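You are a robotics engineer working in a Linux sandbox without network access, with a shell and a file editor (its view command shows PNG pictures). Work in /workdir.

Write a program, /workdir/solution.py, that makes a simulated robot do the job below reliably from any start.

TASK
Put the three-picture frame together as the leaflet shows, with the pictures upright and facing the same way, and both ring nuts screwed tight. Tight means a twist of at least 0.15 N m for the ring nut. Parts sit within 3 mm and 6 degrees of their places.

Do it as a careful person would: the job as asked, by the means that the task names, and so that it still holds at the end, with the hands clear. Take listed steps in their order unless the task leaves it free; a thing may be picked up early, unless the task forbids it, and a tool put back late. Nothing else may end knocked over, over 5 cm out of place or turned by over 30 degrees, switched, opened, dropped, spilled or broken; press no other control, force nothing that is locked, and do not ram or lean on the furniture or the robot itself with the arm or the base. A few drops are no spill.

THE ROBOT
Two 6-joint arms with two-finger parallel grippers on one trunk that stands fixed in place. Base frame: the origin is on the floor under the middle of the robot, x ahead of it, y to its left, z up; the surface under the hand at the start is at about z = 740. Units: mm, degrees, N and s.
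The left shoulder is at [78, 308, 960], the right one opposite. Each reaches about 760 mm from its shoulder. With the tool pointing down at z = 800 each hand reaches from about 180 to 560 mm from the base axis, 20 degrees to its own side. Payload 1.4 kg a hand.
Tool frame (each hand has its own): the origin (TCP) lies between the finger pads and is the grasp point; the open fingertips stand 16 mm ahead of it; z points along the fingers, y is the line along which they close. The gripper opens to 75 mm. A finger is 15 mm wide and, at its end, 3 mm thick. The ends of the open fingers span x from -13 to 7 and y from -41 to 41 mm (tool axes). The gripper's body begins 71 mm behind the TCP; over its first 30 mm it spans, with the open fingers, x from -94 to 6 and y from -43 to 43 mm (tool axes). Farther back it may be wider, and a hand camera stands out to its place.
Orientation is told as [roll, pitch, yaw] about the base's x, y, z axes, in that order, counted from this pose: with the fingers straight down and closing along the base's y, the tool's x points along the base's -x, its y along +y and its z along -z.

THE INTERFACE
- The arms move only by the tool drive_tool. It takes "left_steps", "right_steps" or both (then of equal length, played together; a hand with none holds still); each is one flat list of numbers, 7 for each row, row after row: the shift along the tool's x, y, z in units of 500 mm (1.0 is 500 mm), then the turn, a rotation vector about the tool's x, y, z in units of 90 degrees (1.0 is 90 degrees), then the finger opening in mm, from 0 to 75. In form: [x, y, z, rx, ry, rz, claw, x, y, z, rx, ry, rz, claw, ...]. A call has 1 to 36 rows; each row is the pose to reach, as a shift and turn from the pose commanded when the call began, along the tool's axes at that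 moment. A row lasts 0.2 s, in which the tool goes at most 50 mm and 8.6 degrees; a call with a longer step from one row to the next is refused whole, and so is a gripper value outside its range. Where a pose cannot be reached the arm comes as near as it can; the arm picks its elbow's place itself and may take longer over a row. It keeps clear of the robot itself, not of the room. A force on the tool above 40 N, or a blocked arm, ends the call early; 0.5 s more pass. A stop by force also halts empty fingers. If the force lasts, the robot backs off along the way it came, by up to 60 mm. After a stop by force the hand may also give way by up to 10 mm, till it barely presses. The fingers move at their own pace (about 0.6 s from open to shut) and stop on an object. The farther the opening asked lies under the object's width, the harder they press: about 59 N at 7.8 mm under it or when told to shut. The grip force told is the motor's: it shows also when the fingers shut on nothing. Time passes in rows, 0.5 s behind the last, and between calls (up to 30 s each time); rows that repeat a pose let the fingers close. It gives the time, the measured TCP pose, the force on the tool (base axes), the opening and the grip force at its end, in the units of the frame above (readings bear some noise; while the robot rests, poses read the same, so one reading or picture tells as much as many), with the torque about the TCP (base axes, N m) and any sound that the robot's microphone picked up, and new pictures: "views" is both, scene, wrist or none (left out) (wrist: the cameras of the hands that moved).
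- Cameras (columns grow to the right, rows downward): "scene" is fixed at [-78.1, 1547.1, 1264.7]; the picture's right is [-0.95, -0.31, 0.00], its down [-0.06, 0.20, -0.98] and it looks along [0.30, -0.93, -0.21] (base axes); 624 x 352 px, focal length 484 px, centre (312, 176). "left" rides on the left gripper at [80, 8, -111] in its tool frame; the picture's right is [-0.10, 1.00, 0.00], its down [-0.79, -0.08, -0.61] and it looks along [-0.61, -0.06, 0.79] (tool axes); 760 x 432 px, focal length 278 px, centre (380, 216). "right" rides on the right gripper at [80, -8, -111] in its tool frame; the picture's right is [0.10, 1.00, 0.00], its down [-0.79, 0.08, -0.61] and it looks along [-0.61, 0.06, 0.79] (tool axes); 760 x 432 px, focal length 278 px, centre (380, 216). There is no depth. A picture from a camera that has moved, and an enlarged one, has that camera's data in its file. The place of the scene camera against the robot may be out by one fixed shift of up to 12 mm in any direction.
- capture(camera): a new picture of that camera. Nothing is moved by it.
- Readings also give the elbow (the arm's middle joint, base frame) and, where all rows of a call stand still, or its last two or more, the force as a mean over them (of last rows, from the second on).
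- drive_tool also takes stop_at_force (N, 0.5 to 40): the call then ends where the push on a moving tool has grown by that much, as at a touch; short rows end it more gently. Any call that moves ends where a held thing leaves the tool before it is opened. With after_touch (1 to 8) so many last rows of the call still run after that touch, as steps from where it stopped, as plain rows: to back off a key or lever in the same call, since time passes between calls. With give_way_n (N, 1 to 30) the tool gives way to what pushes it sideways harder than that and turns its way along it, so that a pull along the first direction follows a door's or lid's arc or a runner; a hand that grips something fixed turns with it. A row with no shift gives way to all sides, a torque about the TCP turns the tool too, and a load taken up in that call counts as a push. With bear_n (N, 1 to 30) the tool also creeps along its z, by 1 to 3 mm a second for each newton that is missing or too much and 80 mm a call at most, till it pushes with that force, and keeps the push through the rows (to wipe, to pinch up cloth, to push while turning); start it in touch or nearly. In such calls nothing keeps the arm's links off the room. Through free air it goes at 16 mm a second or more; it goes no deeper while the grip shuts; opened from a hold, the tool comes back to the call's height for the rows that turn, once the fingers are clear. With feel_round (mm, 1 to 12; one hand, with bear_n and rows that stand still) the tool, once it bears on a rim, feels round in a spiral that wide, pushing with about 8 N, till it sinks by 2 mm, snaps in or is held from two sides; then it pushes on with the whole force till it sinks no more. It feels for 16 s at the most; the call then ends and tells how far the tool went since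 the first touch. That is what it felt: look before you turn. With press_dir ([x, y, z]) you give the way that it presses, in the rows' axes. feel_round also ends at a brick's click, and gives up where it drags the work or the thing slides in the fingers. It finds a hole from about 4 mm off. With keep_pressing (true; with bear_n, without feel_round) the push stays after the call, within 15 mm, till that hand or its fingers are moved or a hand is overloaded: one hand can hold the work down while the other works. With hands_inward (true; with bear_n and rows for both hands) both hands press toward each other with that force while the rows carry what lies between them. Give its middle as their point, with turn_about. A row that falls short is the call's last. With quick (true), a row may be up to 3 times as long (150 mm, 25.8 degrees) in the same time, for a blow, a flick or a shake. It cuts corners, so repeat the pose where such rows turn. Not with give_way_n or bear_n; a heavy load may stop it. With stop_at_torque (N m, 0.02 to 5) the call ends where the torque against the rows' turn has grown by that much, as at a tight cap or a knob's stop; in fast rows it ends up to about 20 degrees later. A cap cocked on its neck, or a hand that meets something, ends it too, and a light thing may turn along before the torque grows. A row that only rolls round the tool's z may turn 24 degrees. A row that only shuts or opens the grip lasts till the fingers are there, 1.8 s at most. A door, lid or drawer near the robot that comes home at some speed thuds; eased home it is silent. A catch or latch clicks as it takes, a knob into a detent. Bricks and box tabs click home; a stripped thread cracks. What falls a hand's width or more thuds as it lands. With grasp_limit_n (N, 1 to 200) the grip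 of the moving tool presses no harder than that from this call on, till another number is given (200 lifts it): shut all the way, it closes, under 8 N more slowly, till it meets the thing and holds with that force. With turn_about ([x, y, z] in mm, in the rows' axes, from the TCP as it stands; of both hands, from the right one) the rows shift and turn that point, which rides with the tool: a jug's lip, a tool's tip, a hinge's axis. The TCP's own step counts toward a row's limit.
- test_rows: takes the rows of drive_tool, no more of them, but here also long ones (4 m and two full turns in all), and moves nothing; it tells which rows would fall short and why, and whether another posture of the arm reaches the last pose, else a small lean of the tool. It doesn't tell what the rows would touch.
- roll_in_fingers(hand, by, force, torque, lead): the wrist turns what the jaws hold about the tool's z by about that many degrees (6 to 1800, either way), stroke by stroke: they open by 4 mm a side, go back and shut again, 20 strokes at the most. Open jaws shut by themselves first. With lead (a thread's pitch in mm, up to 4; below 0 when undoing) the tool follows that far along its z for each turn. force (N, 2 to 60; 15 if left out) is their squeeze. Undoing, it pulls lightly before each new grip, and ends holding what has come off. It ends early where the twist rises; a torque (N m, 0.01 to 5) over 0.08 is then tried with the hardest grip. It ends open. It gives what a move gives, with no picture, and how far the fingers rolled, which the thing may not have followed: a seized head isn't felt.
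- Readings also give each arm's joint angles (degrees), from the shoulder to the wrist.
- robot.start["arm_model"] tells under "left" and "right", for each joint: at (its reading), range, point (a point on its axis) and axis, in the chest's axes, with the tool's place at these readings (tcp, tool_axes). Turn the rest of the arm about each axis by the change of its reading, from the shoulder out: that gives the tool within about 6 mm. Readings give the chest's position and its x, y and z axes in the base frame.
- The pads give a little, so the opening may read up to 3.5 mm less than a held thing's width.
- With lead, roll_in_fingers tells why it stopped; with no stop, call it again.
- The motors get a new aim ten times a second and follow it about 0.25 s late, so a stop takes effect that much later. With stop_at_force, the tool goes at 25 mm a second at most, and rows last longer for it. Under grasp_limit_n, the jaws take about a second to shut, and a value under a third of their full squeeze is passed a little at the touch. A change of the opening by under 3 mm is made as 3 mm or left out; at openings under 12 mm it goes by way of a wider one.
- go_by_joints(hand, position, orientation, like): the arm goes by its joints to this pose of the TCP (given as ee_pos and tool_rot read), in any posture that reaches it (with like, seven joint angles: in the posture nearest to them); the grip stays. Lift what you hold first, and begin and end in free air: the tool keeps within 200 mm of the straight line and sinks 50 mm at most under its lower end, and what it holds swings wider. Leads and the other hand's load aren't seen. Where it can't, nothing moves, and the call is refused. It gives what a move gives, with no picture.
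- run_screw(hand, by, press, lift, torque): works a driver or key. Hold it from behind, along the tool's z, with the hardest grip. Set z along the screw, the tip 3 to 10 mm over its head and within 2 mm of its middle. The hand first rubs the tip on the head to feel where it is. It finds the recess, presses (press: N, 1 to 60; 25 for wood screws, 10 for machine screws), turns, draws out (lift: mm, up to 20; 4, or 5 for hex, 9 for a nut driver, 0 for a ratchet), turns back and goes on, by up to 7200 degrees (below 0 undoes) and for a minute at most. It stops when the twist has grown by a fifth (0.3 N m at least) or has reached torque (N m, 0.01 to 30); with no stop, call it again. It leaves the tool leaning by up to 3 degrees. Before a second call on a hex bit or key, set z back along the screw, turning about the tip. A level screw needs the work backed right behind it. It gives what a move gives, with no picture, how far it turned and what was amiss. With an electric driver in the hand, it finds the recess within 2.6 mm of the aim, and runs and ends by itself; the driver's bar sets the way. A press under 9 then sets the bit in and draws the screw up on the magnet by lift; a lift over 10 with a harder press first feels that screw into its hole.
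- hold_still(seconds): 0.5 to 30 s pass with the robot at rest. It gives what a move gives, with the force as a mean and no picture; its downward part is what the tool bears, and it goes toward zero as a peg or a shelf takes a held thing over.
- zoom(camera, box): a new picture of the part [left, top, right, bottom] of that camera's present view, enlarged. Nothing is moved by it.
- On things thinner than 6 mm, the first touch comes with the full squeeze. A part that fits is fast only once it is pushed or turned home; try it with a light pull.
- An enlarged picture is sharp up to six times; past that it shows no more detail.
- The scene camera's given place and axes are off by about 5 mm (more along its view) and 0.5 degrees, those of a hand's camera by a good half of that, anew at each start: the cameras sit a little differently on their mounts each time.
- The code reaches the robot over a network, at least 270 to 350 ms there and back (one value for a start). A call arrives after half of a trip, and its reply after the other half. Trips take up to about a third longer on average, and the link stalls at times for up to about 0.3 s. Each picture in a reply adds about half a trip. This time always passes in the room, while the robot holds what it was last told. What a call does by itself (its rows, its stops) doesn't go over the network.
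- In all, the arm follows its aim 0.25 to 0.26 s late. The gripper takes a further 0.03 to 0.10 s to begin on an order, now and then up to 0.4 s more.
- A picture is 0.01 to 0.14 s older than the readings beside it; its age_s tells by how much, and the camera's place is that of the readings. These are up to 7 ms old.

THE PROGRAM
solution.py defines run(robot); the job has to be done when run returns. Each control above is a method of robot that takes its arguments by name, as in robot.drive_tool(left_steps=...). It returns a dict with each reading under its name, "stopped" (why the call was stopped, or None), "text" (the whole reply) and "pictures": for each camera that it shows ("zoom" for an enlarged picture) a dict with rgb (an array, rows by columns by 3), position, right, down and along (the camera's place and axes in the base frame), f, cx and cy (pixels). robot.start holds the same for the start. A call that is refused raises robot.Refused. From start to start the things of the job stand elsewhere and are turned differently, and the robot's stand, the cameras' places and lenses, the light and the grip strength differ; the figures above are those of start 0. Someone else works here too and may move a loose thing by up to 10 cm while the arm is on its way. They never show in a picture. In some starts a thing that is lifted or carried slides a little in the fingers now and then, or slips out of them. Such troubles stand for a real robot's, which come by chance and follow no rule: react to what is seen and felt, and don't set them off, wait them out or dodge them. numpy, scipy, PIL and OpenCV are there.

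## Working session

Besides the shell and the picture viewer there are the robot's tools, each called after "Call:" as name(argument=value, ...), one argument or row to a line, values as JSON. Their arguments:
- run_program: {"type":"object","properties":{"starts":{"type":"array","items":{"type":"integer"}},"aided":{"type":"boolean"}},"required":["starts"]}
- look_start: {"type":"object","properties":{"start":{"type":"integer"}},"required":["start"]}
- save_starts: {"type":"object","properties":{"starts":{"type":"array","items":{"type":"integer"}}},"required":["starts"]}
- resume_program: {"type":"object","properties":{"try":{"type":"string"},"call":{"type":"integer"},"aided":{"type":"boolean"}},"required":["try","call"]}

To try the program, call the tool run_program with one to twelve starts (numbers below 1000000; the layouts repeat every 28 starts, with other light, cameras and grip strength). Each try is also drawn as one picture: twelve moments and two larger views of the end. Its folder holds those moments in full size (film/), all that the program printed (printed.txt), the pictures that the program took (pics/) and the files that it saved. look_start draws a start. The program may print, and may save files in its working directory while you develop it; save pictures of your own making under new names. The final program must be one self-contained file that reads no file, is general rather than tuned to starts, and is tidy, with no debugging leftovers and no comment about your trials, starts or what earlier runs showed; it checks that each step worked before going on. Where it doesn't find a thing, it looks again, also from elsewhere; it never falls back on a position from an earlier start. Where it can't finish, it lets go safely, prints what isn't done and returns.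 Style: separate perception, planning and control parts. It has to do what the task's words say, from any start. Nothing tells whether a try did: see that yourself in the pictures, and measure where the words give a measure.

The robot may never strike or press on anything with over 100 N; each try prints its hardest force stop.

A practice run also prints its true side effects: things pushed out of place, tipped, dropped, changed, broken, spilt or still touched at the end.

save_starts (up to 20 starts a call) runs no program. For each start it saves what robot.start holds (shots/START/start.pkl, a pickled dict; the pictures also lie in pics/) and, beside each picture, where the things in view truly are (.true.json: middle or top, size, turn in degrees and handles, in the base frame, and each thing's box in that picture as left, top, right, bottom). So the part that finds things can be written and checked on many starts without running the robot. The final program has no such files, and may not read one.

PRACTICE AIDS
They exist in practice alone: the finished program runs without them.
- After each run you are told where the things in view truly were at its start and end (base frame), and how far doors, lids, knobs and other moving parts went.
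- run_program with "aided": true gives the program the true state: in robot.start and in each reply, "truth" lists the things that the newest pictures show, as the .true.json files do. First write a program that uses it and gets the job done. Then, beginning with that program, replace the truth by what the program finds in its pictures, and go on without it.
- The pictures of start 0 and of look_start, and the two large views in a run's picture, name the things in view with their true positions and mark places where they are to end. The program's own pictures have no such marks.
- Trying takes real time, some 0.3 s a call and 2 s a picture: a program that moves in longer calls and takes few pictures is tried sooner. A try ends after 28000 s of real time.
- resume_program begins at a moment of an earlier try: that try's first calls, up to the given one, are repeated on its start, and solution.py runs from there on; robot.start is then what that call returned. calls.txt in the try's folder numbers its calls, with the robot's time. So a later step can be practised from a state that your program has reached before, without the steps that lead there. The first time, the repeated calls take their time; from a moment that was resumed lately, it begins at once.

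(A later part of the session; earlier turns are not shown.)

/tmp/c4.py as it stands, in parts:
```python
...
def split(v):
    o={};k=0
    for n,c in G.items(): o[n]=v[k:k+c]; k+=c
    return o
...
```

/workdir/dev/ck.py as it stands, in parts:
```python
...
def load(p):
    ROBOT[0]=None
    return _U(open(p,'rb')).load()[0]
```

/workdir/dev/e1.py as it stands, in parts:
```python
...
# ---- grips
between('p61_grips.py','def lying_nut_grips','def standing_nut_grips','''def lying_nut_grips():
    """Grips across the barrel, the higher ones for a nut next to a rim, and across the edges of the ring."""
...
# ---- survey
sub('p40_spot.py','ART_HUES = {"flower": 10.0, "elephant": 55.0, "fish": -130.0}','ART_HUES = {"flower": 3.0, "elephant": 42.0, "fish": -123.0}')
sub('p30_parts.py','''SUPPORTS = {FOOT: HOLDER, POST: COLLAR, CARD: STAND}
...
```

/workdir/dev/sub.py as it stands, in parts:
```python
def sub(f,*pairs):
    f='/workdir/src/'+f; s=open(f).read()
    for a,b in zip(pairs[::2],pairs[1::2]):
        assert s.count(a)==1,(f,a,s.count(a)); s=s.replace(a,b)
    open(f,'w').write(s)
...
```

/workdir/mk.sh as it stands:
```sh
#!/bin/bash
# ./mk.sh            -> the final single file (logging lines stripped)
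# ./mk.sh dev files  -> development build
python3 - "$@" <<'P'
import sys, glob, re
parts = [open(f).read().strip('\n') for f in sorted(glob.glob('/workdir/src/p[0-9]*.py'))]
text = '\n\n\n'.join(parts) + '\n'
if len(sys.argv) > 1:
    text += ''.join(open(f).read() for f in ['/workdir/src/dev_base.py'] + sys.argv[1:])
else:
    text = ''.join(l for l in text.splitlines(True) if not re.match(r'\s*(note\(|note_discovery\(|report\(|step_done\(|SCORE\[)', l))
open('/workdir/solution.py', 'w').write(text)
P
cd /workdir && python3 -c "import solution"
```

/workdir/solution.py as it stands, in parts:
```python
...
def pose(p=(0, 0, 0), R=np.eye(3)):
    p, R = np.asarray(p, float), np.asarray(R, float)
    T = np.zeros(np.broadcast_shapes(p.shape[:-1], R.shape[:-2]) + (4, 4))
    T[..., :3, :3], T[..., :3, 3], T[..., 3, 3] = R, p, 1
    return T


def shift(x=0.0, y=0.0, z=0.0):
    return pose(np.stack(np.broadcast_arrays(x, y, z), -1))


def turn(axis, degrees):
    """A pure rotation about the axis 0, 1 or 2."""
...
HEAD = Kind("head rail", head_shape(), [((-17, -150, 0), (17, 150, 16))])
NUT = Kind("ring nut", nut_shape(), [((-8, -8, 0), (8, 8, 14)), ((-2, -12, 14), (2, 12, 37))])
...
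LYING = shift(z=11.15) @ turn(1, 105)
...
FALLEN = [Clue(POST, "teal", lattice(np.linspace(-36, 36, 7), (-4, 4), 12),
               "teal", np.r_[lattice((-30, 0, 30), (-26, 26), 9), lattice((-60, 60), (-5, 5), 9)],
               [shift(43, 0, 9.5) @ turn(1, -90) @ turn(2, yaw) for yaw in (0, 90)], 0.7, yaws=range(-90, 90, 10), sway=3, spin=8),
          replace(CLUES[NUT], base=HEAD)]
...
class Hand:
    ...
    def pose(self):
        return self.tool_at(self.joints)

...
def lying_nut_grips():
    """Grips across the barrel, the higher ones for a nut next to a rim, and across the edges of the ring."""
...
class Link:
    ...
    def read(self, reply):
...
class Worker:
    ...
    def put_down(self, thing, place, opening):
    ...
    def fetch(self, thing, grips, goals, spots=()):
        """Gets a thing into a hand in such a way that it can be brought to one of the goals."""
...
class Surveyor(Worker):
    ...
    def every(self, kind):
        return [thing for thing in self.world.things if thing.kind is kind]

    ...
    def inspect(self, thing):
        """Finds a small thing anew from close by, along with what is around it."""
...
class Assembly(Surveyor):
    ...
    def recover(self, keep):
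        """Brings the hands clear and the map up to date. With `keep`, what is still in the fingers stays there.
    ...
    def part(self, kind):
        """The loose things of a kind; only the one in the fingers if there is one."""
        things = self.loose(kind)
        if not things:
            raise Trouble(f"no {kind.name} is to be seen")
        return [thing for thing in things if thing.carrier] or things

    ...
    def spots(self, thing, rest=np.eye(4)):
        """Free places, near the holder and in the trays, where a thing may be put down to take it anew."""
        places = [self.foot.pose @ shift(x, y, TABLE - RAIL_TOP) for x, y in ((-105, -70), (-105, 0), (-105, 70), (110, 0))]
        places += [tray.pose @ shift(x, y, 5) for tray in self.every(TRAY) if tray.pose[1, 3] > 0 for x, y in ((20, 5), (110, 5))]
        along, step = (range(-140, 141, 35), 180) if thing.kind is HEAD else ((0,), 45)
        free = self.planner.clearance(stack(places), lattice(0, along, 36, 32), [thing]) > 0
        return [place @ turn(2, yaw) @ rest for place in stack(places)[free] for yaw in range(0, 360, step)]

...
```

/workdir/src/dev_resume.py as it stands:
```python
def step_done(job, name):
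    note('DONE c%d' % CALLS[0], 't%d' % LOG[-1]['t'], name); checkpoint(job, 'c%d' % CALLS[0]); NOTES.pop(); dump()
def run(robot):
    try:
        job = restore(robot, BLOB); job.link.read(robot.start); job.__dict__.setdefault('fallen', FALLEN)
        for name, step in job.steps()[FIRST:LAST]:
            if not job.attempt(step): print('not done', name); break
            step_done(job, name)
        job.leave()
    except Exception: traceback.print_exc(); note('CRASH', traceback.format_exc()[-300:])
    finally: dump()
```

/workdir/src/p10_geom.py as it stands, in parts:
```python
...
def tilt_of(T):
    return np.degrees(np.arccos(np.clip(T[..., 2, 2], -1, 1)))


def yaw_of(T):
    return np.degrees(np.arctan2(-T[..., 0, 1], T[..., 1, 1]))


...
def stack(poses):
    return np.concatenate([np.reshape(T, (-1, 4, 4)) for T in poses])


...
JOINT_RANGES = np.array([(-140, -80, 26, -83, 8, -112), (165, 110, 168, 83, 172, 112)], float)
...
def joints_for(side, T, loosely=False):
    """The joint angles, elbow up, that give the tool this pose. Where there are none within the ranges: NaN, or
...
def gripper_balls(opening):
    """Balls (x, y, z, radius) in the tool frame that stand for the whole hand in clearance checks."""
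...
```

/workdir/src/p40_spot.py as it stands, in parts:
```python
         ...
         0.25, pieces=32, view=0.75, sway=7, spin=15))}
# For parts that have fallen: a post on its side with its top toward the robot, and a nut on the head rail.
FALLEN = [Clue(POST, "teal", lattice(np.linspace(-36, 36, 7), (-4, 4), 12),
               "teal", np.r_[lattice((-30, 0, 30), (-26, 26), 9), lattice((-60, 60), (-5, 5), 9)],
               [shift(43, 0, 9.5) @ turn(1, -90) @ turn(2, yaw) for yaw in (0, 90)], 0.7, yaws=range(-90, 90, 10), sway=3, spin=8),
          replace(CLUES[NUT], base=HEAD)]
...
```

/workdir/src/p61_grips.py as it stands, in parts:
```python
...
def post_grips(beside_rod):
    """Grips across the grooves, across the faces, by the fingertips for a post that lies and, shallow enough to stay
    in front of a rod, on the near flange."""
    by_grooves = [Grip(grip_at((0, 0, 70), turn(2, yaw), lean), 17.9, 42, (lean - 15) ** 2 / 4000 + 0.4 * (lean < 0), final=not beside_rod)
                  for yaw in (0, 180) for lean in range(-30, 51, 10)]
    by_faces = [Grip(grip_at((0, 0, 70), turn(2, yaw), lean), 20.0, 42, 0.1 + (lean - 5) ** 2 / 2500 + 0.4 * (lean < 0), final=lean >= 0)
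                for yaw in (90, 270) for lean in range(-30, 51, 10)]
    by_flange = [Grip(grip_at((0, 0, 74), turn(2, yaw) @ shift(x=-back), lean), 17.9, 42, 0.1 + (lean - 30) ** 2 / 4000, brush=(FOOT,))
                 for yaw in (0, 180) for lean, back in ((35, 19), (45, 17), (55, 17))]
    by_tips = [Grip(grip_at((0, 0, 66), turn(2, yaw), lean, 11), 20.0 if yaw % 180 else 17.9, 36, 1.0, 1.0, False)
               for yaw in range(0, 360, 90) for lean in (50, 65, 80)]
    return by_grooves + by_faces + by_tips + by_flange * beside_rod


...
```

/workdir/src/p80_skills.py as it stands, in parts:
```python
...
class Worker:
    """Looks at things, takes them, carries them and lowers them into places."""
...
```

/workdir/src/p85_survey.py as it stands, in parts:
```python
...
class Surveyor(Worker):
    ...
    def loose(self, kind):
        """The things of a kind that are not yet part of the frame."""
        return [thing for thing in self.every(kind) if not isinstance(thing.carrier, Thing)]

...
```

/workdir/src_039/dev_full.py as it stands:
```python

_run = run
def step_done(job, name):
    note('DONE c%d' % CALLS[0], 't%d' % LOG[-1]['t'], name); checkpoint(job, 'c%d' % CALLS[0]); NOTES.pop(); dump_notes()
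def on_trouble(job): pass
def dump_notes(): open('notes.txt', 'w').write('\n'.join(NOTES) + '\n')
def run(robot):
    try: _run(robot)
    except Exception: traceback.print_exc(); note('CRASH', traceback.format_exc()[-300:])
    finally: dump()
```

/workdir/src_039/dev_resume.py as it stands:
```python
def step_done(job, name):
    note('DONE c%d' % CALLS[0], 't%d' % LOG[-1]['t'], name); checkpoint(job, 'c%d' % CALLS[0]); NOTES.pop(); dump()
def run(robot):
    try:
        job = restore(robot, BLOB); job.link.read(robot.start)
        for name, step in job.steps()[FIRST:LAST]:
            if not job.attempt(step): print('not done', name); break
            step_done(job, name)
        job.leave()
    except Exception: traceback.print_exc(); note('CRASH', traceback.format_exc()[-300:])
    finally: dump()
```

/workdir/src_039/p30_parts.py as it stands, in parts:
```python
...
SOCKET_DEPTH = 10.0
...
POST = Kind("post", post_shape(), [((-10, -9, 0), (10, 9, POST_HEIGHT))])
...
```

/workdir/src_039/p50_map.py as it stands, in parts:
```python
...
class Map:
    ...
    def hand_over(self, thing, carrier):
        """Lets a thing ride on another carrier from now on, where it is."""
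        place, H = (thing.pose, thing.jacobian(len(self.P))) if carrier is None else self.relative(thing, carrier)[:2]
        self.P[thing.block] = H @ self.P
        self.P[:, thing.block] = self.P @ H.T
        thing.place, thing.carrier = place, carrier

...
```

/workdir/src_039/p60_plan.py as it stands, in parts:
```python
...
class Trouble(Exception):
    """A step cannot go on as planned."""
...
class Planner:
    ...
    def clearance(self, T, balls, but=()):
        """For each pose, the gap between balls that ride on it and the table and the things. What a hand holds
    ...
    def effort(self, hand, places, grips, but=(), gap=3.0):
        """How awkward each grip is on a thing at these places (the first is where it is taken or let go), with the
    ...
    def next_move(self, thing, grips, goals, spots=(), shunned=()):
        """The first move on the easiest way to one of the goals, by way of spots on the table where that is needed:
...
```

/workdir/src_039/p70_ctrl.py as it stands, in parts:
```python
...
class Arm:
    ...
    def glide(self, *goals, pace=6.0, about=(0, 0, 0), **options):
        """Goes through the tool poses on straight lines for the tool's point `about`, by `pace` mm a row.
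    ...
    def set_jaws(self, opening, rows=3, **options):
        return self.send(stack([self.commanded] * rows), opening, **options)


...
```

Call:
resume_program(
  try="039_start33",
  call=408,
  aided=true,
)

```text
start 33: the program ran to its end; ended at 944 s after 127 calls; force stops 0; side effects: none; picture: runs/041_start33/film.png
truly, at the start (base frame, mm): grooved post middle [345.0, 340.0, 788.0], turned -96.0 degrees; grooved post middle [336.0, 250.0, 788.0], turned -96.0 degrees; grooved post middle [415.0, 332.0, 788.0], turned -96.0 degrees; grooved post middle [405.0, 243.0, 788.0], turned -96.0 degrees; small flower picture middle [447.0, -385.0, 780.0], turned -92.0 degrees; small elephant picture middle [347.0, -382.0, 780.0], turned -92.0 degrees; small fish picture middle [547.0, -388.0, 780.0], turned -92.0 degrees; head rail middle [450.0, -287.0, 753.0], turned -2.0 degrees; ring nut middle [539.0, 260.0, 751.0], turned -100.0 degrees; ring nut middle [590.0, 293.0, 754.0], turned 64.0 degrees; foot rail middle [465.0, -30.0, 815.0], turned -90.0 degrees; frame holder middle [465.0, -30.0, 753.0], turned -90.0 degrees; small picture tray middle [448.0, -349.0, 749.0], turned -92.0 degrees; frame post tray middle [439.0, 279.0, 748.0], turned -96.0 degrees
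truly, at the end (base frame, mm): grooved post middle [465.0, 92.0, 810.0], turned 90.0 degrees; grooved post middle [464.0, -71.0, 810.0], turned 90.0 degrees; grooved post middle [465.0, 10.0, 810.0], turned -90.0 degrees; grooved post middle [465.0, -152.0, 810.0], turned 89.0 degrees; small flower picture middle [465.0, 51.0, 812.0], turned -90.0 degrees; small elephant picture middle [465.0, -30.0, 812.0], turned -91.0 degrees; small fish picture middle [464.0, -111.0, 812.0], turned -90.0 degrees; head rail middle [465.0, -30.0, 856.0], turned 90.0 degrees; ring nut middle [465.0, -171.0, 887.0], turned -131.0 degrees; ring nut middle [590.0, 293.0, 754.0], turned 64.0 degrees; small picture tray middle [448.0, -349.0, 749.0], turned -92.0 degrees; frame post tray middle [439.0, 279.0, 748.0], turned -96.0 degrees
Trouble: the left arm was stopped: stopped in row 17 (left hand): the held thing left the tool; the commanded pose is now the measured one.
```

```bash
cd /workdir && W=170 ./nt 041_start33 | grep -v 'aim\|twist\|nut z' | head -70
```

```text
== 041_start33
ORIENT left False 0.99/57 0.82/37 0.00/0 0.62/5 0.94/6 0.98/8
ORIENT left False 0.99/57 0.82/37 0.00/0 0.62/5 0.94/6 0.98/8
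D v14 l leaflet score 0.75  sup [1.00] 18 at 790,-30 tilt 2 dz 2 
D v15 l tray score 0.86  sup [0.95] 29 at 440,-360 tilt 1 dz -5 true 14
D v16 l ring nut score 0.85  sup [0.88 0.88 0.88] 45 at 583,292 tilt 17 dz 1 true 7
D v17 l ring nut score 0.50  sup [0.85 0.84 0.84] 46 at 316,-59 tilt 5 dz -6 true 11
D v20 l tray score 0.96  sup [0.97] 38 at 440,280 tilt 0 dz -0 true 1
ORIENT right False 0.99/59 0.85/36 0.98/5 0.99/4 0.94/6 0.96/6
ORIENT right False 0.99/59 0.85/36 0.98/5 0.99/4 0.94/6 0.96/6
D v50 r ring nut score 0.70  sup [0.89 0.89 0.89] 52 at 328,-50 tilt 4 dz -4 true 5
move ring nut 0.95 left lean 105 16.00 [362.19 36.28 751.42] False
  near [0.68 -0.08 -1.09 0.05 0.11 0.15]
take ring nut left miss [1.00 -0.96 0.06 0.17 0.11 0.07] width 15.70
STOP 411 stopped in row 17 (left hand): the held thing left the tool; the commanded pose is now the measured one
TROUBLE c412 the left arm was stopped: stopped in row 17 (left hand): the held thing left the tool; the commanded pose is now the measured one
ORIENT left False 0.99/56 0.81/37 0.00/0 0.61/5 0.94/6 0.98/8
ORIENT left False 0.99/56 0.81/37 0.00/0 0.61/5 0.94/6 0.98/8
D v68 l leaflet score 0.75  sup [1.00] 16 at 790,-30 tilt 1 dz 2 
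D v69 l tray score 0.84  sup [0.96] 30 at 440,-360 tilt 1 dz 2 true 14
D v70 l ring nut score 0.84  sup [0.89 0.89 0.89] 46 at 586,292 tilt 16 dz 2 true 4
D v71 l ring nut score 0.44  sup [0.91 0.91 0.65] 26 at 316,-5 tilt 11 dz -3 true 7
D v72 l ring nut score 0.39 LOST sup [0.32 0.26 0.26] 35 at 427,319 tilt 13 dz 1 true 165
D v73 l ring nut score 0.36 LOST sup [0.35 0.29 0.27] 44 at 412,232 tilt 15 dz 0 true 188
D v76 l tray score 0.96  sup [0.96] 38 at 440,270 tilt 0 dz -0 true 9
D v77 l ring nut score 0.84  sup [0.89 0.89 0.89] 43 at 301,4 tilt 11 dz -4 true 11
ORIENT right False 0.98/63 0.85/36 0.97/5 0.96/5 0.92/6 0.95/6
ORIENT right False 0.98/63 0.85/36 0.97/5 0.96/5 0.92/6 0.95/6
D v107 r ring nut score 0.69  sup [0.92 0.92 0.92] 52 at 298,-5 tilt 11 dz -4 true 11
move ring nut 0.99 right lean 104 16.00 [361.46 -33.65 751.50] False
  near [-0.64 1.40 -1.21 0.08 -0.27 -0.18]
take ring nut right miss [0.28 -0.81 -0.22 -0.22 -0.30 -0.18] width 15.00
put down 5 [1.28 1.70 -0.50]
move ring nut 1.02 right lean 93 16.00 [360.97 -103.65 751.56] False
  near [-0.11 -0.63 -2.64 -0.26 -0.23 0.18]
take ring nut right miss [-0.07 -0.11 0.18 0.08 -0.35 0.45] width 15.00
put down 5 [1.53 1.05 -0.01]
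move ring nut 0.29 right lean 73 24.00 [465.88 -175.39 868.08] True
  near [1.60 -1.14 0.37 0.19 -0.38 0.34]
take ring nut right miss [-1.31 0.24 0.05 0.15 -0.52 0.24] width 22.70
  view [0.78 -0.63 -0.00] [-42.86 -361.02 -59.11] q [38.76 17.21 118.36 9.24 156.64 60.14]
  level [-0.31 0.23 0.38] [0.38 -0.27 0.30 0.37 0.30 0.53]
  PECK c491 [0.01 -0.64 -4.43]
  nut at [0.83 -0.38 -4.57 -1.69 -1.17 0.59]
SETTLED ring nut False [-0.02 -0.02 0.13 0.46 -1.48 0.48] ([465.0, -171.0, 887.0], -131.0, 0)
SETTLED ring nut True [-0.02 0.00 0.06 0.06 -0.05 -0.16] ([465.0, -171.0, 887.0], -131.0, 0)
DONE c500 t938 putting on the right ring nut
```

```bash
cd /workdir && cat > src/dev_lost.py <<'P'
_restore = restore
def restore(robot, blob):
    job = _restore(robot, blob); job.link.read(robot.start); job.goal = None; job.fallen = FALLEN
    nut = job.inspect(min(job.part(NUT), key=lambda nut: nut.pose[0, 3])); head = job.every(HEAD)[0]
    goals = [head.pose @ shift(0, -60, 22) @ turn(2, yaw) @ shift(x=-10) @ LYING for yaw in (60, 90, 120, 240, 270, 300)]
    move = job.fetch(nut, lying_nut_grips(), goals, job.spots(nut, LYING))
    job.put_down(nut, move.place, move.grip.opening)
    job.recover(False)
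    return job
P
./mk.sh src/dev_truth.py src/dev_blob.py src/dev_lost.py src/dev_resume.py; sed -i 's/FIRST, LAST = 9, 11/FIRST, LAST = 9, 10/' solution.py
```

```text
(no output)
```

Call:
resume_program(
  try="039_start33",
  call=374,
  aided=true,
)

```text
start 33: the program ran to its end; ended at 874 s after 131 calls; force stops 0; side effects: none; picture: runs/042_start33/film.png
truly, at the start (base frame, mm): grooved post middle [345.0, 340.0, 788.0], turned -96.0 degrees; grooved post middle [336.0, 250.0, 788.0], turned -96.0 degrees; grooved post middle [415.0, 332.0, 788.0], turned -96.0 degrees; grooved post middle [405.0, 243.0, 788.0], turned -96.0 degrees; small flower picture middle [447.0, -385.0, 780.0], turned -92.0 degrees; small elephant picture middle [347.0, -382.0, 780.0], turned -92.0 degrees; small fish picture middle [547.0, -388.0, 780.0], turned -92.0 degrees; head rail middle [450.0, -287.0, 753.0], turned -2.0 degrees; ring nut middle [539.0, 260.0, 751.0], turned -100.0 degrees; ring nut middle [590.0, 293.0, 754.0], turned 64.0 degrees; foot rail middle [465.0, -30.0, 815.0], turned -90.0 degrees; frame holder middle [465.0, -30.0, 753.0], turned -90.0 degrees; small picture tray middle [448.0, -349.0, 749.0], turned -92.0 degrees; frame post tray middle [439.0, 279.0, 748.0], turned -96.0 degrees
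truly, at the end (base frame, mm): grooved post middle [465.0, 91.0, 810.0], turned 90.0 degrees; grooved post middle [465.0, -71.0, 810.0], turned 90.0 degrees; grooved post middle [465.0, 10.0, 810.0], turned -90.0 degrees; grooved post middle [465.0, -152.0, 810.0], turned 89.0 degrees; small flower picture middle [465.0, 51.0, 812.0], turned -90.0 degrees; small elephant picture middle [465.0, -30.0, 812.0], turned -90.0 degrees; small fish picture middle [465.0, -112.0, 812.0], turned -90.0 degrees; head rail middle [465.0, -30.0, 856.0], turned 90.0 degrees; ring nut middle [465.0, -171.0, 887.0], turned 49.0 degrees; ring nut middle [590.0, 293.0, 754.0], turned 64.0 degrees; small picture tray middle [448.0, -349.0, 749.0], turned -92.0 degrees; frame post tray middle [439.0, 279.0, 748.0], turned -96.0 degrees
```

```bash
cd /workdir && W=170 ./nt 042_start33 | grep -v 'aim\|twist\|nut z' | head -70
```

```text
== 042_start33
D v4 l ring nut score 0.75  sup [0.98 0.88 0.88] 51 at 553,253 tilt 2 dz 1 true 16
move ring nut 0.26 left lean 75 16.00 [471.94 16.86 880.90] True
  near [-1.84 -0.25 -0.83 -0.39 -0.57 0.20]
take ring nut left miss [-1.29 -0.08 -1.17 -0.25 -0.25 0.25] width 15.40
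put down 5 [-0.50 0.58 -5.20]
put down 9 [-0.85 0.28 -5.29]
ORIENT left False 0.97/59 0.84/36 0.00/0 0.77/5 0.94/6 0.98/8
ORIENT left False 0.97/59 0.84/36 0.00/0 0.77/5 0.94/6 0.98/8
D v23 l leaflet score 0.78  sup [1.00] 21 at 790,-10 tilt 2 dz 2 
D v24 l tray score 0.85  sup [0.92] 31 at 460,-360 tilt 1 dz -1 true 16
D v25 l ring nut score 0.83  sup [0.89 0.89 0.89] 45 at 589,292 tilt 17 dz 2 true 1
D v26 l ring nut score 0.40 LOST sup [0.30 0.26 0.25] 32 at 430,334 tilt 11 dz -4 true 165
D v27 l ring nut score 0.36 LOST sup [0.31 0.30 0.28] 45 at 415,244 tilt 13 dz 8 true 182
D v30 l tray score 0.96  sup [0.96] 47 at 450,270 tilt 0 dz 0 true 14
D v31 l ring nut score 0.34 LOST sup [0.20 0.20 0.20] 32 at 613,190 tilt 22 dz -1 true 106
D v32 l ring nut score 0.33 LOST sup [0.34 0.20 0.16] 21 at 634,349 tilt 5 dz -0 true 71
ORIENT right False 0.98/59 0.86/37 0.98/6 0.99/4 0.95/5 0.95/6
ORIENT right False 0.98/59 0.86/37 0.98/6 0.99/4 0.95/5 0.95/6
D v55 r ring nut score 0.38 LOST sup [0.37 0.21 0.21] 29 at 625,-419 tilt 2 dz 0 true 485
D v62 l ring nut score 0.57  sup [0.81 0.81 0.52] 43 at 461,16 tilt 11 dz -0 true 21
D v67 l ring nut score 0.55  sup [0.78 0.76 0.76] 44 at 461,22 tilt 12 dz -0 true 15
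move ring nut 1.17 left lean 75 16.00 [365.22 35.70 751.41] False
  near [-0.26 -0.03 -0.68 0.08 0.00 0.06]
take ring nut left miss [1.10 0.84 0.72 0.38 -0.10 -0.28] width 14.40
put down 5 [1.97 -2.06 -0.89]
move ring nut 1.10 left lean 75 16.00 [363.96 -104.30 751.47] False
  near [0.16 1.01 0.63 0.24 -0.01 0.17]
take ring nut left miss [-0.90 -2.76 -0.65 0.47 -0.07 0.06] width 14.40
put down 5 [3.12 -1.61 0.02]
move ring nut 0.33 right lean 73 24.00 [468.62 -176.29 868.05] True
  near [-1.01 -0.39 1.19 0.25 -0.16 0.14]
take ring nut right miss [0.26 -0.53 -0.16 -0.00 -0.19 0.24] width 23.00
  view [0.79 -0.61 -0.01] [-41.65 -360.56 -58.46] q [38.70 19.41 114.08 16.64 157.45 60.67]
  level [0.13 -0.12 0.05] [0.03 0.06 -0.30 0.24 0.20 0.15]
  level [0.73 -0.06 0.02] [0.16 0.16 -0.31 0.40 0.32 0.29]
  PECK c491 [-0.25 -0.45 -4.16]
  nut at [0.42 0.04 -3.66 -1.55 0.09 0.12]
  nut at [1.70 0.34 -4.39 -0.17 -4.60 0.13]
SETTLED ring nut True [-0.02 0.03 -0.11 0.63 -1.15 2.93] ([465.0, -171.0, 887.0], 49.0, 0)
DONE c503 t862 putting on the right ring nut
```

```bash
cd /workdir && grep DONE runs/039_start33/notes.txt | head -9; cat > src/dev_lost.py <<'P'
_carry = Worker.carry
DROPS = [shift(380, 130, 790) @ turn(2, 30) @ turn(0, 35), None, shift(400, -230, 790) @ turn(1, -30), None]
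def carry_drop(self, thing, place):
    where = DROPS.pop(0) if DROPS and thing.kind is POST and place[2, 3] > 790 else None
    if where is not None:
        facing = turn(2, yaw_of(place))
        _carry(self, thing, where @ facing); arm = self.arms[thing.carrier]; arm.set_jaws(60); arm.glide(shift(z=60) @ thing.carrier.pose); arm.set_jaws(0)
        raise Trouble('test drop')
    _carry(self, thing, place)
Worker.carry = carry_drop
P
c=$(grep 'DONE.*post 2' runs/039_start33/notes.txt | sed 's/DONE c\([0-9]*\).*/\1/'); echo $c; ./blob.sh runs/039_start33/c$c.pkl; echo 'FIRST, LAST = 3, 5' >> src/dev_blob.py; ./mk.sh src/dev_truth.py src/dev_blob.py src/dev_lost.py src/dev_resume.py
```

```text
DONE c50 t92 finding the parts
DONE c94 t167 post 1
DONE c139 t247 post 2
DONE c168 t296 post 3
DONE c202 t357 post 4
DONE c237 t413 picture 1
DONE c274 t473 picture 2
DONE c319 t545 picture 3
DONE c374 t619 the head rail
139
```

Call:
resume_program(
  try="039_start33",
  call=139,
  aided=true,
)

```text
start 33: the program ran to its end; ended at 779 s after 249 calls; force stops 0; side effects: none; picture: runs/043_start33/film.png
truly, at the start (base frame, mm): grooved post middle [345.0, 340.0, 788.0], turned -96.0 degrees; grooved post middle [336.0, 250.0, 788.0], turned -96.0 degrees; grooved post middle [415.0, 332.0, 788.0], turned -96.0 degrees; grooved post middle [405.0, 243.0, 788.0], turned -96.0 degrees; small flower picture middle [447.0, -385.0, 780.0], turned -92.0 degrees; small elephant picture middle [347.0, -382.0, 780.0], turned -92.0 degrees; small fish picture middle [547.0, -388.0, 780.0], turned -92.0 degrees; head rail middle [450.0, -287.0, 753.0], turned -2.0 degrees; ring nut middle [539.0, 260.0, 751.0], turned -100.0 degrees;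 ring nut middle [590.0, 293.0, 754.0], turned 64.0 degrees; foot rail middle [465.0, -30.0, 815.0], turned -90.0 degrees; frame holder middle [465.0, -30.0, 753.0], turned -90.0 degrees; small picture tray middle [448.0, -349.0, 749.0], turned -92.0 degrees; frame post tray middle [439.0, 279.0, 748.0], turned -96.0 degrees
truly, at the end (base frame, mm): grooved post middle [451.0, -224.0, 750.0], turned 91.0 degrees; grooved post middle [465.0, -71.0, 810.0], turned 90.0 degrees; grooved post middle [466.0, 10.0, 810.0], turned -90.0 degrees; grooved post middle [466.0, -152.0, 810.0], turned 88.0 degrees; small flower picture middle [447.0, -385.0, 780.0], turned -92.0 degrees; small elephant picture middle [347.0, -382.0, 780.0], turned -92.0 degrees; small fish picture middle [547.0, -388.0, 780.0], turned -92.0 degrees; head rail middle [450.0, -287.0, 753.0], turned -2.0 degrees; ring nut middle [539.0, 260.0, 751.0], turned -100.0 degrees; ring nut middle [590.0, 293.0, 754.0], turned 64.0 degrees; small picture tray middle [448.0, -349.0, 749.0], turned -92.0 degrees; frame post tray middle [439.0, 279.0, 748.0], turned -96.0 degrees
Trouble: the left arm cannot reach.
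Trouble: the left arm cannot reach.
Trouble: the post is not seen where it should be.
Trouble: no way was found to take the post.
Trouble: no way was found to take the post.
Trouble: no way was found to take the post.
Trouble: no way was found to take the post.
Trouble: no way was found to take the post.
not done post 4
```

```bash
cd /workdir && W=170 ./nt 043_start33 | grep -v 'aim\|twist\|nut z' | head -90
```

```text
== 043_start33
move post 0.17 left lean 30 17.90 [464.02 7.02 767.07] True
  near [0.02 1.03 0.31 0.29 -0.05 0.38]
take post left miss [0.80 -0.68 0.95 0.19 -0.03 -0.12] width 17.30
TROUBLE c149 the left arm cannot reach
  view [0.64 -0.01 -0.77] [62.63 272.41 -61.67] q [38.40 48.69 58.82 55.81 108.24 34.51]
  level [-0.58 -0.08 -0.10] [0.09 0.35 -0.14 0.04 0.01 0.03]
  PECK c163 [-1.26 1.21 -1.96]
    corner (np.float64(2.0), np.float64(2.0), np.float64(-4.461038218773213)) [-2.83 -0.32 -1.76] [6.52 6.50 -0.78] [-5.40 5.10 0.60]
    corner (np.float64(5.0), np.float64(5.0), np.float64(-4.261900294331233)) [-0.79 1.10 -5.34] [6.72 6.76 -0.76] [-9.30 6.70 0.50]
    corner (np.float64(5.0), np.float64(5.0), -8, 3) [-0.73 0.91 -10.22] [4.42 3.94 -0.50] [4.70 -3.70 1.80]
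    corner (0, 0, -13, 0) [0.14 0.87 -10.31] [0.46 -0.21 -0.39] [2.20 -4.00 2.00]
  seen [0.91 0.52 -0.15 0.30 -0.08 -0.35]
SETTLED post True [0.07 0.10 -0.64 -0.11 0.05 -0.29] ([466.0, 10.0, 810.0], -90.0, 0)
DONE c172 t301 post 3
move post 0.55 left lean 20 20.00 [464.59 88.31 767.02] True
  near [1.23 0.62 0.51 -0.18 0.03 0.27]
take post left miss [1.10 -1.42 -0.29 -0.15 -0.09 0.26] width 19.20
TROUBLE c185 the left arm cannot reach
TROUBLE c188 the post is not seen where it should be
put down 5 [-0.69 0.36 -5.10]
put down 9 [0.21 0.24 -8.18]
put down 13 [0.01 0.25 -11.78]
ORIENT left False 0.97/53 0.91/18 0.71/23 0.73/27
ORIENT left False 0.97/53 0.91/18 0.71/23 0.73/27
D v36 l leaflet score 0.74  sup [1.00] 16 at 790,-10 tilt 1 dz -0 
D v37 l head rail score 0.92  sup [0.96 0.96 0.96] 55 at 451,-286 tilt 1 dz -1 true 1
D v38 l ring nut score 0.86  sup [0.89 0.89 0.89] 45 at 580,295 tilt 17 dz 2 true 10
D v39 l ring nut score 0.72  sup [0.83 0.81 0.81] 48 at 544,256 tilt 1 dz -2 true 6
D v41 l tray score 0.96  sup [0.97] 38 at 440,280 tilt 0 dz 0 true 1
ORIENT right False 0.99/57 0.94/29 0.85/29 0.68/23
ORIENT right False 0.99/57 0.94/29 0.85/29 0.68/23
D v55 r picture score 0.81  sup [0.88 0.87 0.85] 28 at 544,-386 tilt 0 dz -2 true 4
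D v56 r picture score 0.66  sup [0.86 0.85 0.82] 30 at 448,-395 tilt 0 dz -3 true 10
D v59 r picture score 0.48  sup [0.97 0.97 0.96] 30 at 343,-383 tilt 0 dz -0 true 4
D v60 r tray score 0.68  sup [0.95] 45 at 450,-350 tilt 0 dz 1 true 2
D v64 r post score 0.80 LOST sup [0.35 0.34 0.29] 43 at 403,-236 tilt 1 dz -7 true 49
D v65 r post score 0.79 LOST sup [0.32 0.29 0.24] 41 at 424,-236 tilt 1 dz -7 true 30
D v74 r post score 1.00  sup [0.89 0.44] 47 at 448,-230 tilt 1 dz -4 true 7
move post inf left lean 30 17.90 [464.48 88.40 767.03] True
TROUBLE c234 no way was found to take the post
ORIENT left False 0.97/52 0.91/19 0.71/23 0.74/27
ORIENT left False 0.97/52 0.91/19 0.71/23 0.74/27
D v84 l leaflet score 0.75  sup [1.00] 16 at 790,-20 tilt 1 dz 0 
D v85 l head rail score 0.92  sup [0.97 0.97 0.97] 55 at 451,-286 tilt 1 dz -1 true 1
D v86 l ring nut score 0.78  sup [0.90 0.90 0.90] 45 at 580,292 tilt 17 dz 1 true 10
D v87 l ring nut score 0.75  sup [0.81 0.80 0.80] 45 at 550,256 tilt 2 dz -2 true 12
D v89 l tray score 0.96  sup [0.97] 38 at 440,270 tilt 0 dz 0 true 9
ORIENT right False 0.99/60 0.94/29 0.85/29 0.62/23
ORIENT right False 0.99/60 0.94/29 0.85/29 0.62/23
D v103 r picture score 0.80  sup [0.87 0.86 0.85] 28 at 544,-389 tilt 0 dz -1 true 3
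D v104 r picture score 0.70  sup [0.87 0.85 0.83] 29 at 448,-395 tilt 1 dz -3 true 10
D v107 r post score 0.75 LOST sup [0.25 0.25 0.24] 56 at 433,-236 tilt 1 dz 2 true 22
D v108 r picture score 0.47  sup [0.97 0.97 0.97] 30 at 340,-383 tilt 0 dz -0 true 7
D v109 r tray score 0.66  sup [0.96] 45 at 450,-350 tilt 0 dz 1 true 2
D v113 r post score 0.80 LOST sup [0.32 0.27 0.27] 41 at 400,-236 tilt 1 dz 9 true 52
D v114 r post score 0.80 LOST sup [0.33 0.30 0.25] 41 at 418,-236 tilt 1 dz -4 true 35
D v123 r post score 1.00  sup [0.86 0.34] 46 at 448,-230 tilt 1 dz -4 true 7
move post inf left lean 30 17.90 [464.48 88.13 767.01] True
TROUBLE c273 no way was found to take the post
ORIENT left False 0.96/53 0.91/18 0.72/23 0.75/27
ORIENT left False 0.96/53 0.91/18 0.72/23 0.75/27
D v133 l leaflet score 0.75  sup [1.00] 17 at 790,-20 tilt 2 dz 2 
D v134 l head rail score 0.93  sup [0.96 0.96 0.96] 54 at 451,-286 tilt 1 dz -1 true 1
D v135 l ring nut score 0.79  sup [0.88 0.88 0.88] 45 at 583,292 tilt 17 dz 1 true 7
D v136 l ring nut score 0.72  sup [0.82 0.82 0.82] 47 at 547,256 tilt 1 dz -2 true 9
D v138 l tray score 0.96  sup [0.95] 52 at 440,270 tilt 0 dz -0 true 9
ORIENT right False 0.99/59 0.93/29 0.84/29 0.62/23
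ORIENT right False 0.99/59 0.93/29 0.84/29 0.62/23
D v152 r picture score 0.78  sup [0.88 0.87 0.82] 28 at 544,-389 tilt 0 dz -1 true 3
D v153 r picture score 0.70  sup [0.86 0.86 0.83] 28 at 445,-392 tilt 0 dz -4 true 7
D v156 r picture score 0.52  sup [0.90 0.90 0.89] 30 at 340,-383 tilt 1 dz -1 true 7
D v157 r tray score 0.69  sup [0.99] 45 at 450,-360 tilt 0 dz 1 true 11
D v161 r post score 0.82 LOST sup [0.40 0.37 0.24] 42 at 406,-233 tilt 2 dz -4 true 46
D v162 r post score 0.80 LOST sup [0.35 0.34 0.28] 41 at 424,-236 tilt 1 dz -5 true 30
D v171 r post score 0.91  sup [0.85 0.41] 47 at 457,-227 tilt 2 dz -4 true 7
move post inf left lean 30 17.90 [464.45 87.73 766.98] True
TROUBLE c311 no way was found to take the post
ORIENT left False 0.97/53 0.91/18 0.67/23 0.75/27
ORIENT left False 0.97/53 0.91/18 0.67/23 0.75/27
D v181 l leaflet score 0.75  sup [1.00] 17 at 790,-30 tilt 2 dz 3 
D v182 l head rail score 0.93  sup [0.97 0.97 0.97] 53 at 451,-286 tilt 1 dz -1 true 1
D v183 l ring nut score 0.79  sup [0.90 0.90 0.90] 45 at 583,292 tilt 17 dz 1 true 7
D v184 l ring nut score 0.72  sup [0.82 0.82 0.82] 47 at 547,253 tilt 1 dz -1 true 11
D v186 l tray score 0.96  sup [0.97] 38 at 440,280 tilt 0 dz -0 true 1
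ORIENT right False 0.99/60 0.95/29 0.83/29 0.63/23
ORIENT right False 0.99/60 0.95/29 0.83/29 0.63/23
D v200 r picture score 0.80  sup [0.87 0.86 0.83] 32 at 544,-389 tilt 1 dz 1 true 3
D v201 r picture score 0.70  sup [0.86 0.82 0.79] 30 at 445,-395 tilt 0 dz -2 true 10
D v204 r picture score 0.48  sup [0.97 0.97 0.96] 31 at 340,-386 tilt 0 dz 0 true 8
```

```bash
cd /workdir && python3 - <<'P'
import sys; sys.path.insert(0,'dev')
from sub import *
sub('p61_grips.py','20.0 if yaw % 180 else 17.9, 36, 1.0, 1.0, False)','20.0 if yaw % 180 else 17.9, 30, 1.0, 1.0, False)')
P
cat > src/dev_lost.py <<'P'
_carry = Worker.carry
DROPS = [shift(370, 120, 790) @ turn(0, 20), None, shift(380, 60, 800) @ turn(1, -15), None]
def carry_drop(self, thing, place):
    where = DROPS.pop(0) if DROPS and thing.kind is POST and place[2, 3] > 790 else None
    if where is not None:
        facing = turn(2, yaw_of(place))
        _carry(self, thing, where @ facing); arm = self.arms[thing.carrier]; arm.set_jaws(60, 6); arm.set_jaws(0)
        raise Trouble('test drop')
    _carry(self, thing, place)
Worker.carry = carry_drop
P
./mk.sh src/dev_truth.py src/dev_blob.py src/dev_lost.py src/dev_resume.py
```

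```text
(no output)
```

Call:
resume_program(
  try="039_start33",
  call=139,
  aided=true,
)

```text
start 33: the program ran to its end; ended at 821 s after 286 calls; force stops 0; side effects: none; picture: runs/044_start33/film.png
truly, at the start (base frame, mm): grooved post middle [345.0, 340.0, 788.0], turned -96.0 degrees; grooved post middle [336.0, 250.0, 788.0], turned -96.0 degrees; grooved post middle [415.0, 332.0, 788.0], turned -96.0 degrees; grooved post middle [405.0, 243.0, 788.0], turned -96.0 degrees; small flower picture middle [447.0, -385.0, 780.0], turned -92.0 degrees; small elephant picture middle [347.0, -382.0, 780.0], turned -92.0 degrees; small fish picture middle [547.0, -388.0, 780.0], turned -92.0 degrees; head rail middle [450.0, -287.0, 753.0], turned -2.0 degrees; ring nut middle [539.0, 260.0, 751.0], turned -100.0 degrees; ring nut middle [590.0, 293.0, 754.0], turned 64.0 degrees; foot rail middle [465.0, -30.0, 815.0], turned -90.0 degrees; frame holder middle [465.0, -30.0, 753.0], turned -90.0 degrees; small picture tray middle [448.0, -349.0, 749.0], turned -92.0 degrees; frame post tray middle [439.0, 279.0, 748.0], turned -96.0 degrees
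truly, at the end (base frame, mm): grooved post middle [324.0, 65.0, 750.0], turned -91.0 degrees; grooved post middle [465.0, -71.0, 810.0], turned 90.0 degrees; grooved post middle [465.0, 10.0, 810.0], turned -90.0 degrees; grooved post middle [466.0, -152.0, 810.0], turned 88.0 degrees; small flower picture middle [447.0, -385.0, 780.0], turned -92.0 degrees; small elephant picture middle [347.0, -382.0, 780.0], turned -92.0 degrees; small fish picture middle [547.0, -388.0, 780.0], turned -92.0 degrees; head rail middle [450.0, -287.0, 753.0], turned -2.0 degrees; ring nut middle [539.0, 260.0, 751.0], turned -100.0 degrees; ring nut middle [589.0, 293.0, 754.0], turned 64.0 degrees; small picture tray middle [448.0, -349.0, 749.0], turned -92.0 degrees; frame post tray middle [439.0, 279.0, 748.0], turned -96.0 degrees
Trouble: test drop.
Trouble: test drop.
Trouble: no way was found to take the post.
Trouble: no way was found to take the post.
Trouble: no way was found to take the post.
Trouble: no way was found to take the post.
Trouble: no way was found to take the post.
Trouble: no way was found to take the post.
not done post 4
```

```bash
cd /workdir && W=150 ./nt 044_start33 | grep -v 'aim\|twist\|nut z\|ORIENT\|picture\|tray\|leaflet\|head rail\|ring nut\|corner' | head -70
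```

```text
== 044_start33
move post 0.17 left lean 30 17.90 [464.02 7.02 767.07] True
  near [0.25 -0.48 0.50 0.25 0.12 0.17]
take post left miss [1.21 -0.08 0.45 0.38 0.12 -0.11] width 17.30
TROUBLE c152 test drop
D v30 r post score 1.00  sup [0.95 0.94 0.60] 37 at 343,328 tilt 0 dz -1 true 12
D v31 r post score 1.00  sup [0.94 0.56 0.54] 36 at 358,88 tilt 0 dz -11 true 18
move post 0.09 left lean 30 17.90 [464.12 6.77 767.05] True
  near [-0.40 -0.58 -0.38 0.32 -0.43 0.18]
take post left miss [1.05 0.44 0.91 -0.12 0.07 0.11] width 17.30
  view [0.63 0.01 -0.78] [62.61 304.99 -195.90] q [38.74 49.92 55.09 59.54 107.77 35.00]
  level [-0.21 0.10 0.28] [-0.05 0.20 0.03 0.02 0.11 0.02]
  PECK c201 [-2.63 2.20 -2.12]
  seen [-0.15 -0.11 0.63 0.11 0.47 0.18]
SETTLED post True [-0.10 -0.04 0.09 -0.14 -0.20 -0.18] ([465.0, 10.0, 810.0], -90.0, 0)
DONE c209 t373 post 3
move post 0.57 left lean 10 17.90 [358.93 -33.36 739.85] False
  near [1.49 -0.29 -0.21 0.11 0.39 -0.10]
take post left miss [1.10 0.69 -0.49 0.00 -0.04 -0.03] width 17.30
put down 5 [0.32 -0.60 -1.38]
move post 0.11 left lean 35 17.90 [464.74 87.50 766.99] True
  near [-1.01 -0.08 0.74 0.09 -0.46 -0.03]
take post left miss [1.85 -0.12 -0.27 0.15 0.19 -0.12] width 17.00
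ROUTE short 5.24
TROUBLE c237 test drop
D v111 l post score 1.00  sup [0.79 0.54] 56 at 319,67 tilt 3 dz -8 true 5
move post inf left lean 30 17.90 [464.28 87.44 767.00] True
TROUBLE c269 no way was found to take the post
D v154 l post score 1.00  sup [0.75 0.50] 56 at 316,67 tilt 3 dz -8 true 8
move post inf left lean 30 17.90 [464.33 87.10 766.95] True
TROUBLE c300 no way was found to take the post
D v197 l post score 1.00  sup [0.75 0.52] 56 at 316,64 tilt 3 dz -8 true 8
move post inf left lean 30 17.90 [464.30 86.49 766.93] True
TROUBLE c331 no way was found to take the post
D v240 l post score 1.00  sup [0.76 0.52] 56 at 316,67 tilt 3 dz -8 true 8
move post inf left lean 30 17.90 [464.33 85.99 766.91] True
TROUBLE c362 no way was found to take the post
D v283 l post score 1.00  sup [0.76 0.53] 56 at 316,67 tilt 3 dz -8 true 8
move post inf left lean 30 17.90 [464.29 86.10 766.89] True
TROUBLE c393 no way was found to take the post
D v325 l post score 1.00  sup [0.75 0.50] 56 at 313,67 tilt 2 dz -8 true 11
move post inf left lean 30 17.90 [464.17 86.02 766.88] True
TROUBLE c425 no way was found to take the post
```

```bash
cd /workdir && python3 - <<'P'
import sys; sys.path.insert(0,'dev')
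from sub import *
sub('p40_spot.py','shift(43, 0, 9.5) @ turn(1, -90) @ turn(2, yaw)','shift(-43, 0, 9.5) @ turn(1, 90) @ turn(2, yaw)','with its top toward the robot','with its top away from the robot')
P
./mk.sh src/dev_truth.py src/dev_full.py; cat dev/ck.py; cat > dev/t13.py <<'P'
exec(open('dev/ck.py').read())
j=load('runs/039_start33/c168.pkl'); foot=j.foot
post=j.loose(POST)[0]
for r in list(j.world.things):
    if r.carrier is post: j.world.hand_over(r,None)
y=121.6; grips=post_grips(True)
hovering = stack([np.eye(4), shift(z=20) @ turn(1, -6), shift(z=20) @ turn(1, 6)])
seats = [foot.pose @ shift(0, y, -SOCKET_DEPTH) @ hovering @ turn(2, yaw) for yaw in (0, 180)]
for x,yy,z in ((324,65,740),(370,-100,740),(560,0,740),(480,300,745),(270,200,740),(560,130,740)):
    row=[]
    for yaw in (-85,-45,0,45,85):
        for roll in (0,90):
            post.place=shift(x,yy,z)@turn(2,yaw)@shift(-43,0,9.5)@turn(1,90)@turn(2,roll)
            m=j.planner.next_move(post,grips,seats,j.spots(post))
            row.append('%.1f%s%d'%(m.cost,m.hand.side[0],180-tilt_of(m.grip.tool)))
    print(x,yy,*row)
P
time python3 dev/t13.py
```

```text
import sys; _a=sys.argv; sys.argv=['x']
exec(open('/workdir/solution.py').read())
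sys.argv=_a
def load(p):
    ROBOT[0]=None
    return _U(open(p,'rb')).load()[0]
324 65 infl29 infl29 infl29 infl29 infl29 infl29 infl29 infl29 0.8l54 2.9l65
370 -100 0.4r54 infl29 infl29 infl29 infl29 infl29 infl29 infl29 infl29 infl29
560 0 2.2r54 5.1r65 infl29 infl29 infl29 infl29 infl29 infl29 3.6l54 infl29
480 300 0.8l54 1.8l65 infl29 infl29 infl29 infl29 infl29 infl29 0.9l54 1.8l65
270 200 0.5l54 infl29 infl29 infl29 infl29 infl29 infl29 infl29 infl29 infl29
560 130 infl29 infl29 infl29 infl29 infl29 infl29 infl29 infl29 infl29 infl29
real	1m3.006s
user	1m3.143s
sys	0m0.037s
```

```bash
cd /workdir && cat > dev/t13b.py <<'P'
exec(open('dev/t13.py').read().split('for x,yy')[0])
tips=[g for g in grips if g.cost==1.0 and not g.final]
print(len(tips))
for yaw in (0,45,85,135,180):
  for roll in (0,90):
    post.place=shift(370,140,740)@turn(2,yaw)@shift(-43,0,9.5)@turn(1,90)@turn(2,roll)
    print(yaw,roll,j.planner.effort(j.left,post.pose,tips,[post]))
sp=j.spots(post)
E=np.array([j.planner.effort(j.left,s,tips,[post]) for s in sp]); print(len(sp),E.min(0))
post.place=shift(370,140,740)@shift(-43,0,9.5)@turn(1,90)
for g in tips:
    T=post.pose@g.tool
    print(T[:3,3],T[:3,2],j.left.joints_for(T), j.planner.clearance(T[None],gripper_balls(30),[post]))
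print(JOINT_RANGES)
P
python3 dev/t13b.py
```

```text
12
0 0 [inf inf inf inf inf inf inf inf inf inf inf inf]
0 90 [inf inf inf inf inf inf inf inf inf inf inf inf]
45 0 [inf inf inf inf inf inf inf inf inf inf inf inf]
45 90 [inf inf inf inf inf inf inf inf inf inf inf inf]
85 0 [inf inf inf inf inf inf inf inf inf inf inf inf]
85 90 [inf inf inf inf inf inf inf inf inf inf inf inf]
135 0 [inf inf inf inf inf inf inf inf inf inf inf inf]
135 90 [inf inf inf inf inf inf inf inf inf inf inf inf]
180 0 [inf inf inf inf inf inf inf inf inf inf inf inf]
180 90 [inf inf inf inf inf inf inf inf inf inf inf inf]
40 [0.00 0.00 inf 0.00 0.00 inf 0.00 0.00 inf 0.00 0.00 inf]
[400.07 140.00 757.93] [-0.64 0.00 -0.77] [nan nan nan nan nan nan] [-17.20]
[397.65 140.00 759.47] [-0.42 0.00 -0.91] [19.22 72.06 50.55 82.24 81.72 18.12] [-8.40]
[394.91 140.00 760.33] [-0.17 0.00 -0.98] [20.99 54.32 79.01 57.08 86.20 21.37] [-6.06]
[400.07 131.57 749.50] [-0.64 0.77 -0.00] [nan nan nan nan nan nan] [-34.00]
[397.65 130.03 749.50] [-0.42 0.91 -0.00] [nan nan nan nan nan nan] [-45.50]
[394.91 129.17 749.50] [-0.17 0.98 -0.00] [nan nan nan nan nan nan] [-57.45]
[400.07 140.00 741.07] [-0.64 0.00 0.77] [nan nan nan nan nan nan] [-178.84]
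[397.65 140.00 739.53] [-0.42 0.00 0.91] [nan nan nan nan nan nan] [-220.23]
[394.91 140.00 738.67] [-0.17 0.00 0.98] [nan nan nan nan nan nan] [-248.93]
[400.07 148.43 749.50] [-0.64 -0.77 0.00] [nan nan nan nan nan nan] [-48.33]
[397.65 149.97 749.50] [-0.42 -0.91 0.00] [nan nan nan nan nan nan] [-38.87]
[394.91 150.83 749.50] [-0.17 -0.98 0.00] [nan nan nan nan nan nan] [-38.95]
[[-140.00 -80.00 26.00 -83.00 8.00 -112.00]
 [165.00 110.00 168.00 83.00 172.00 112.00]]
```

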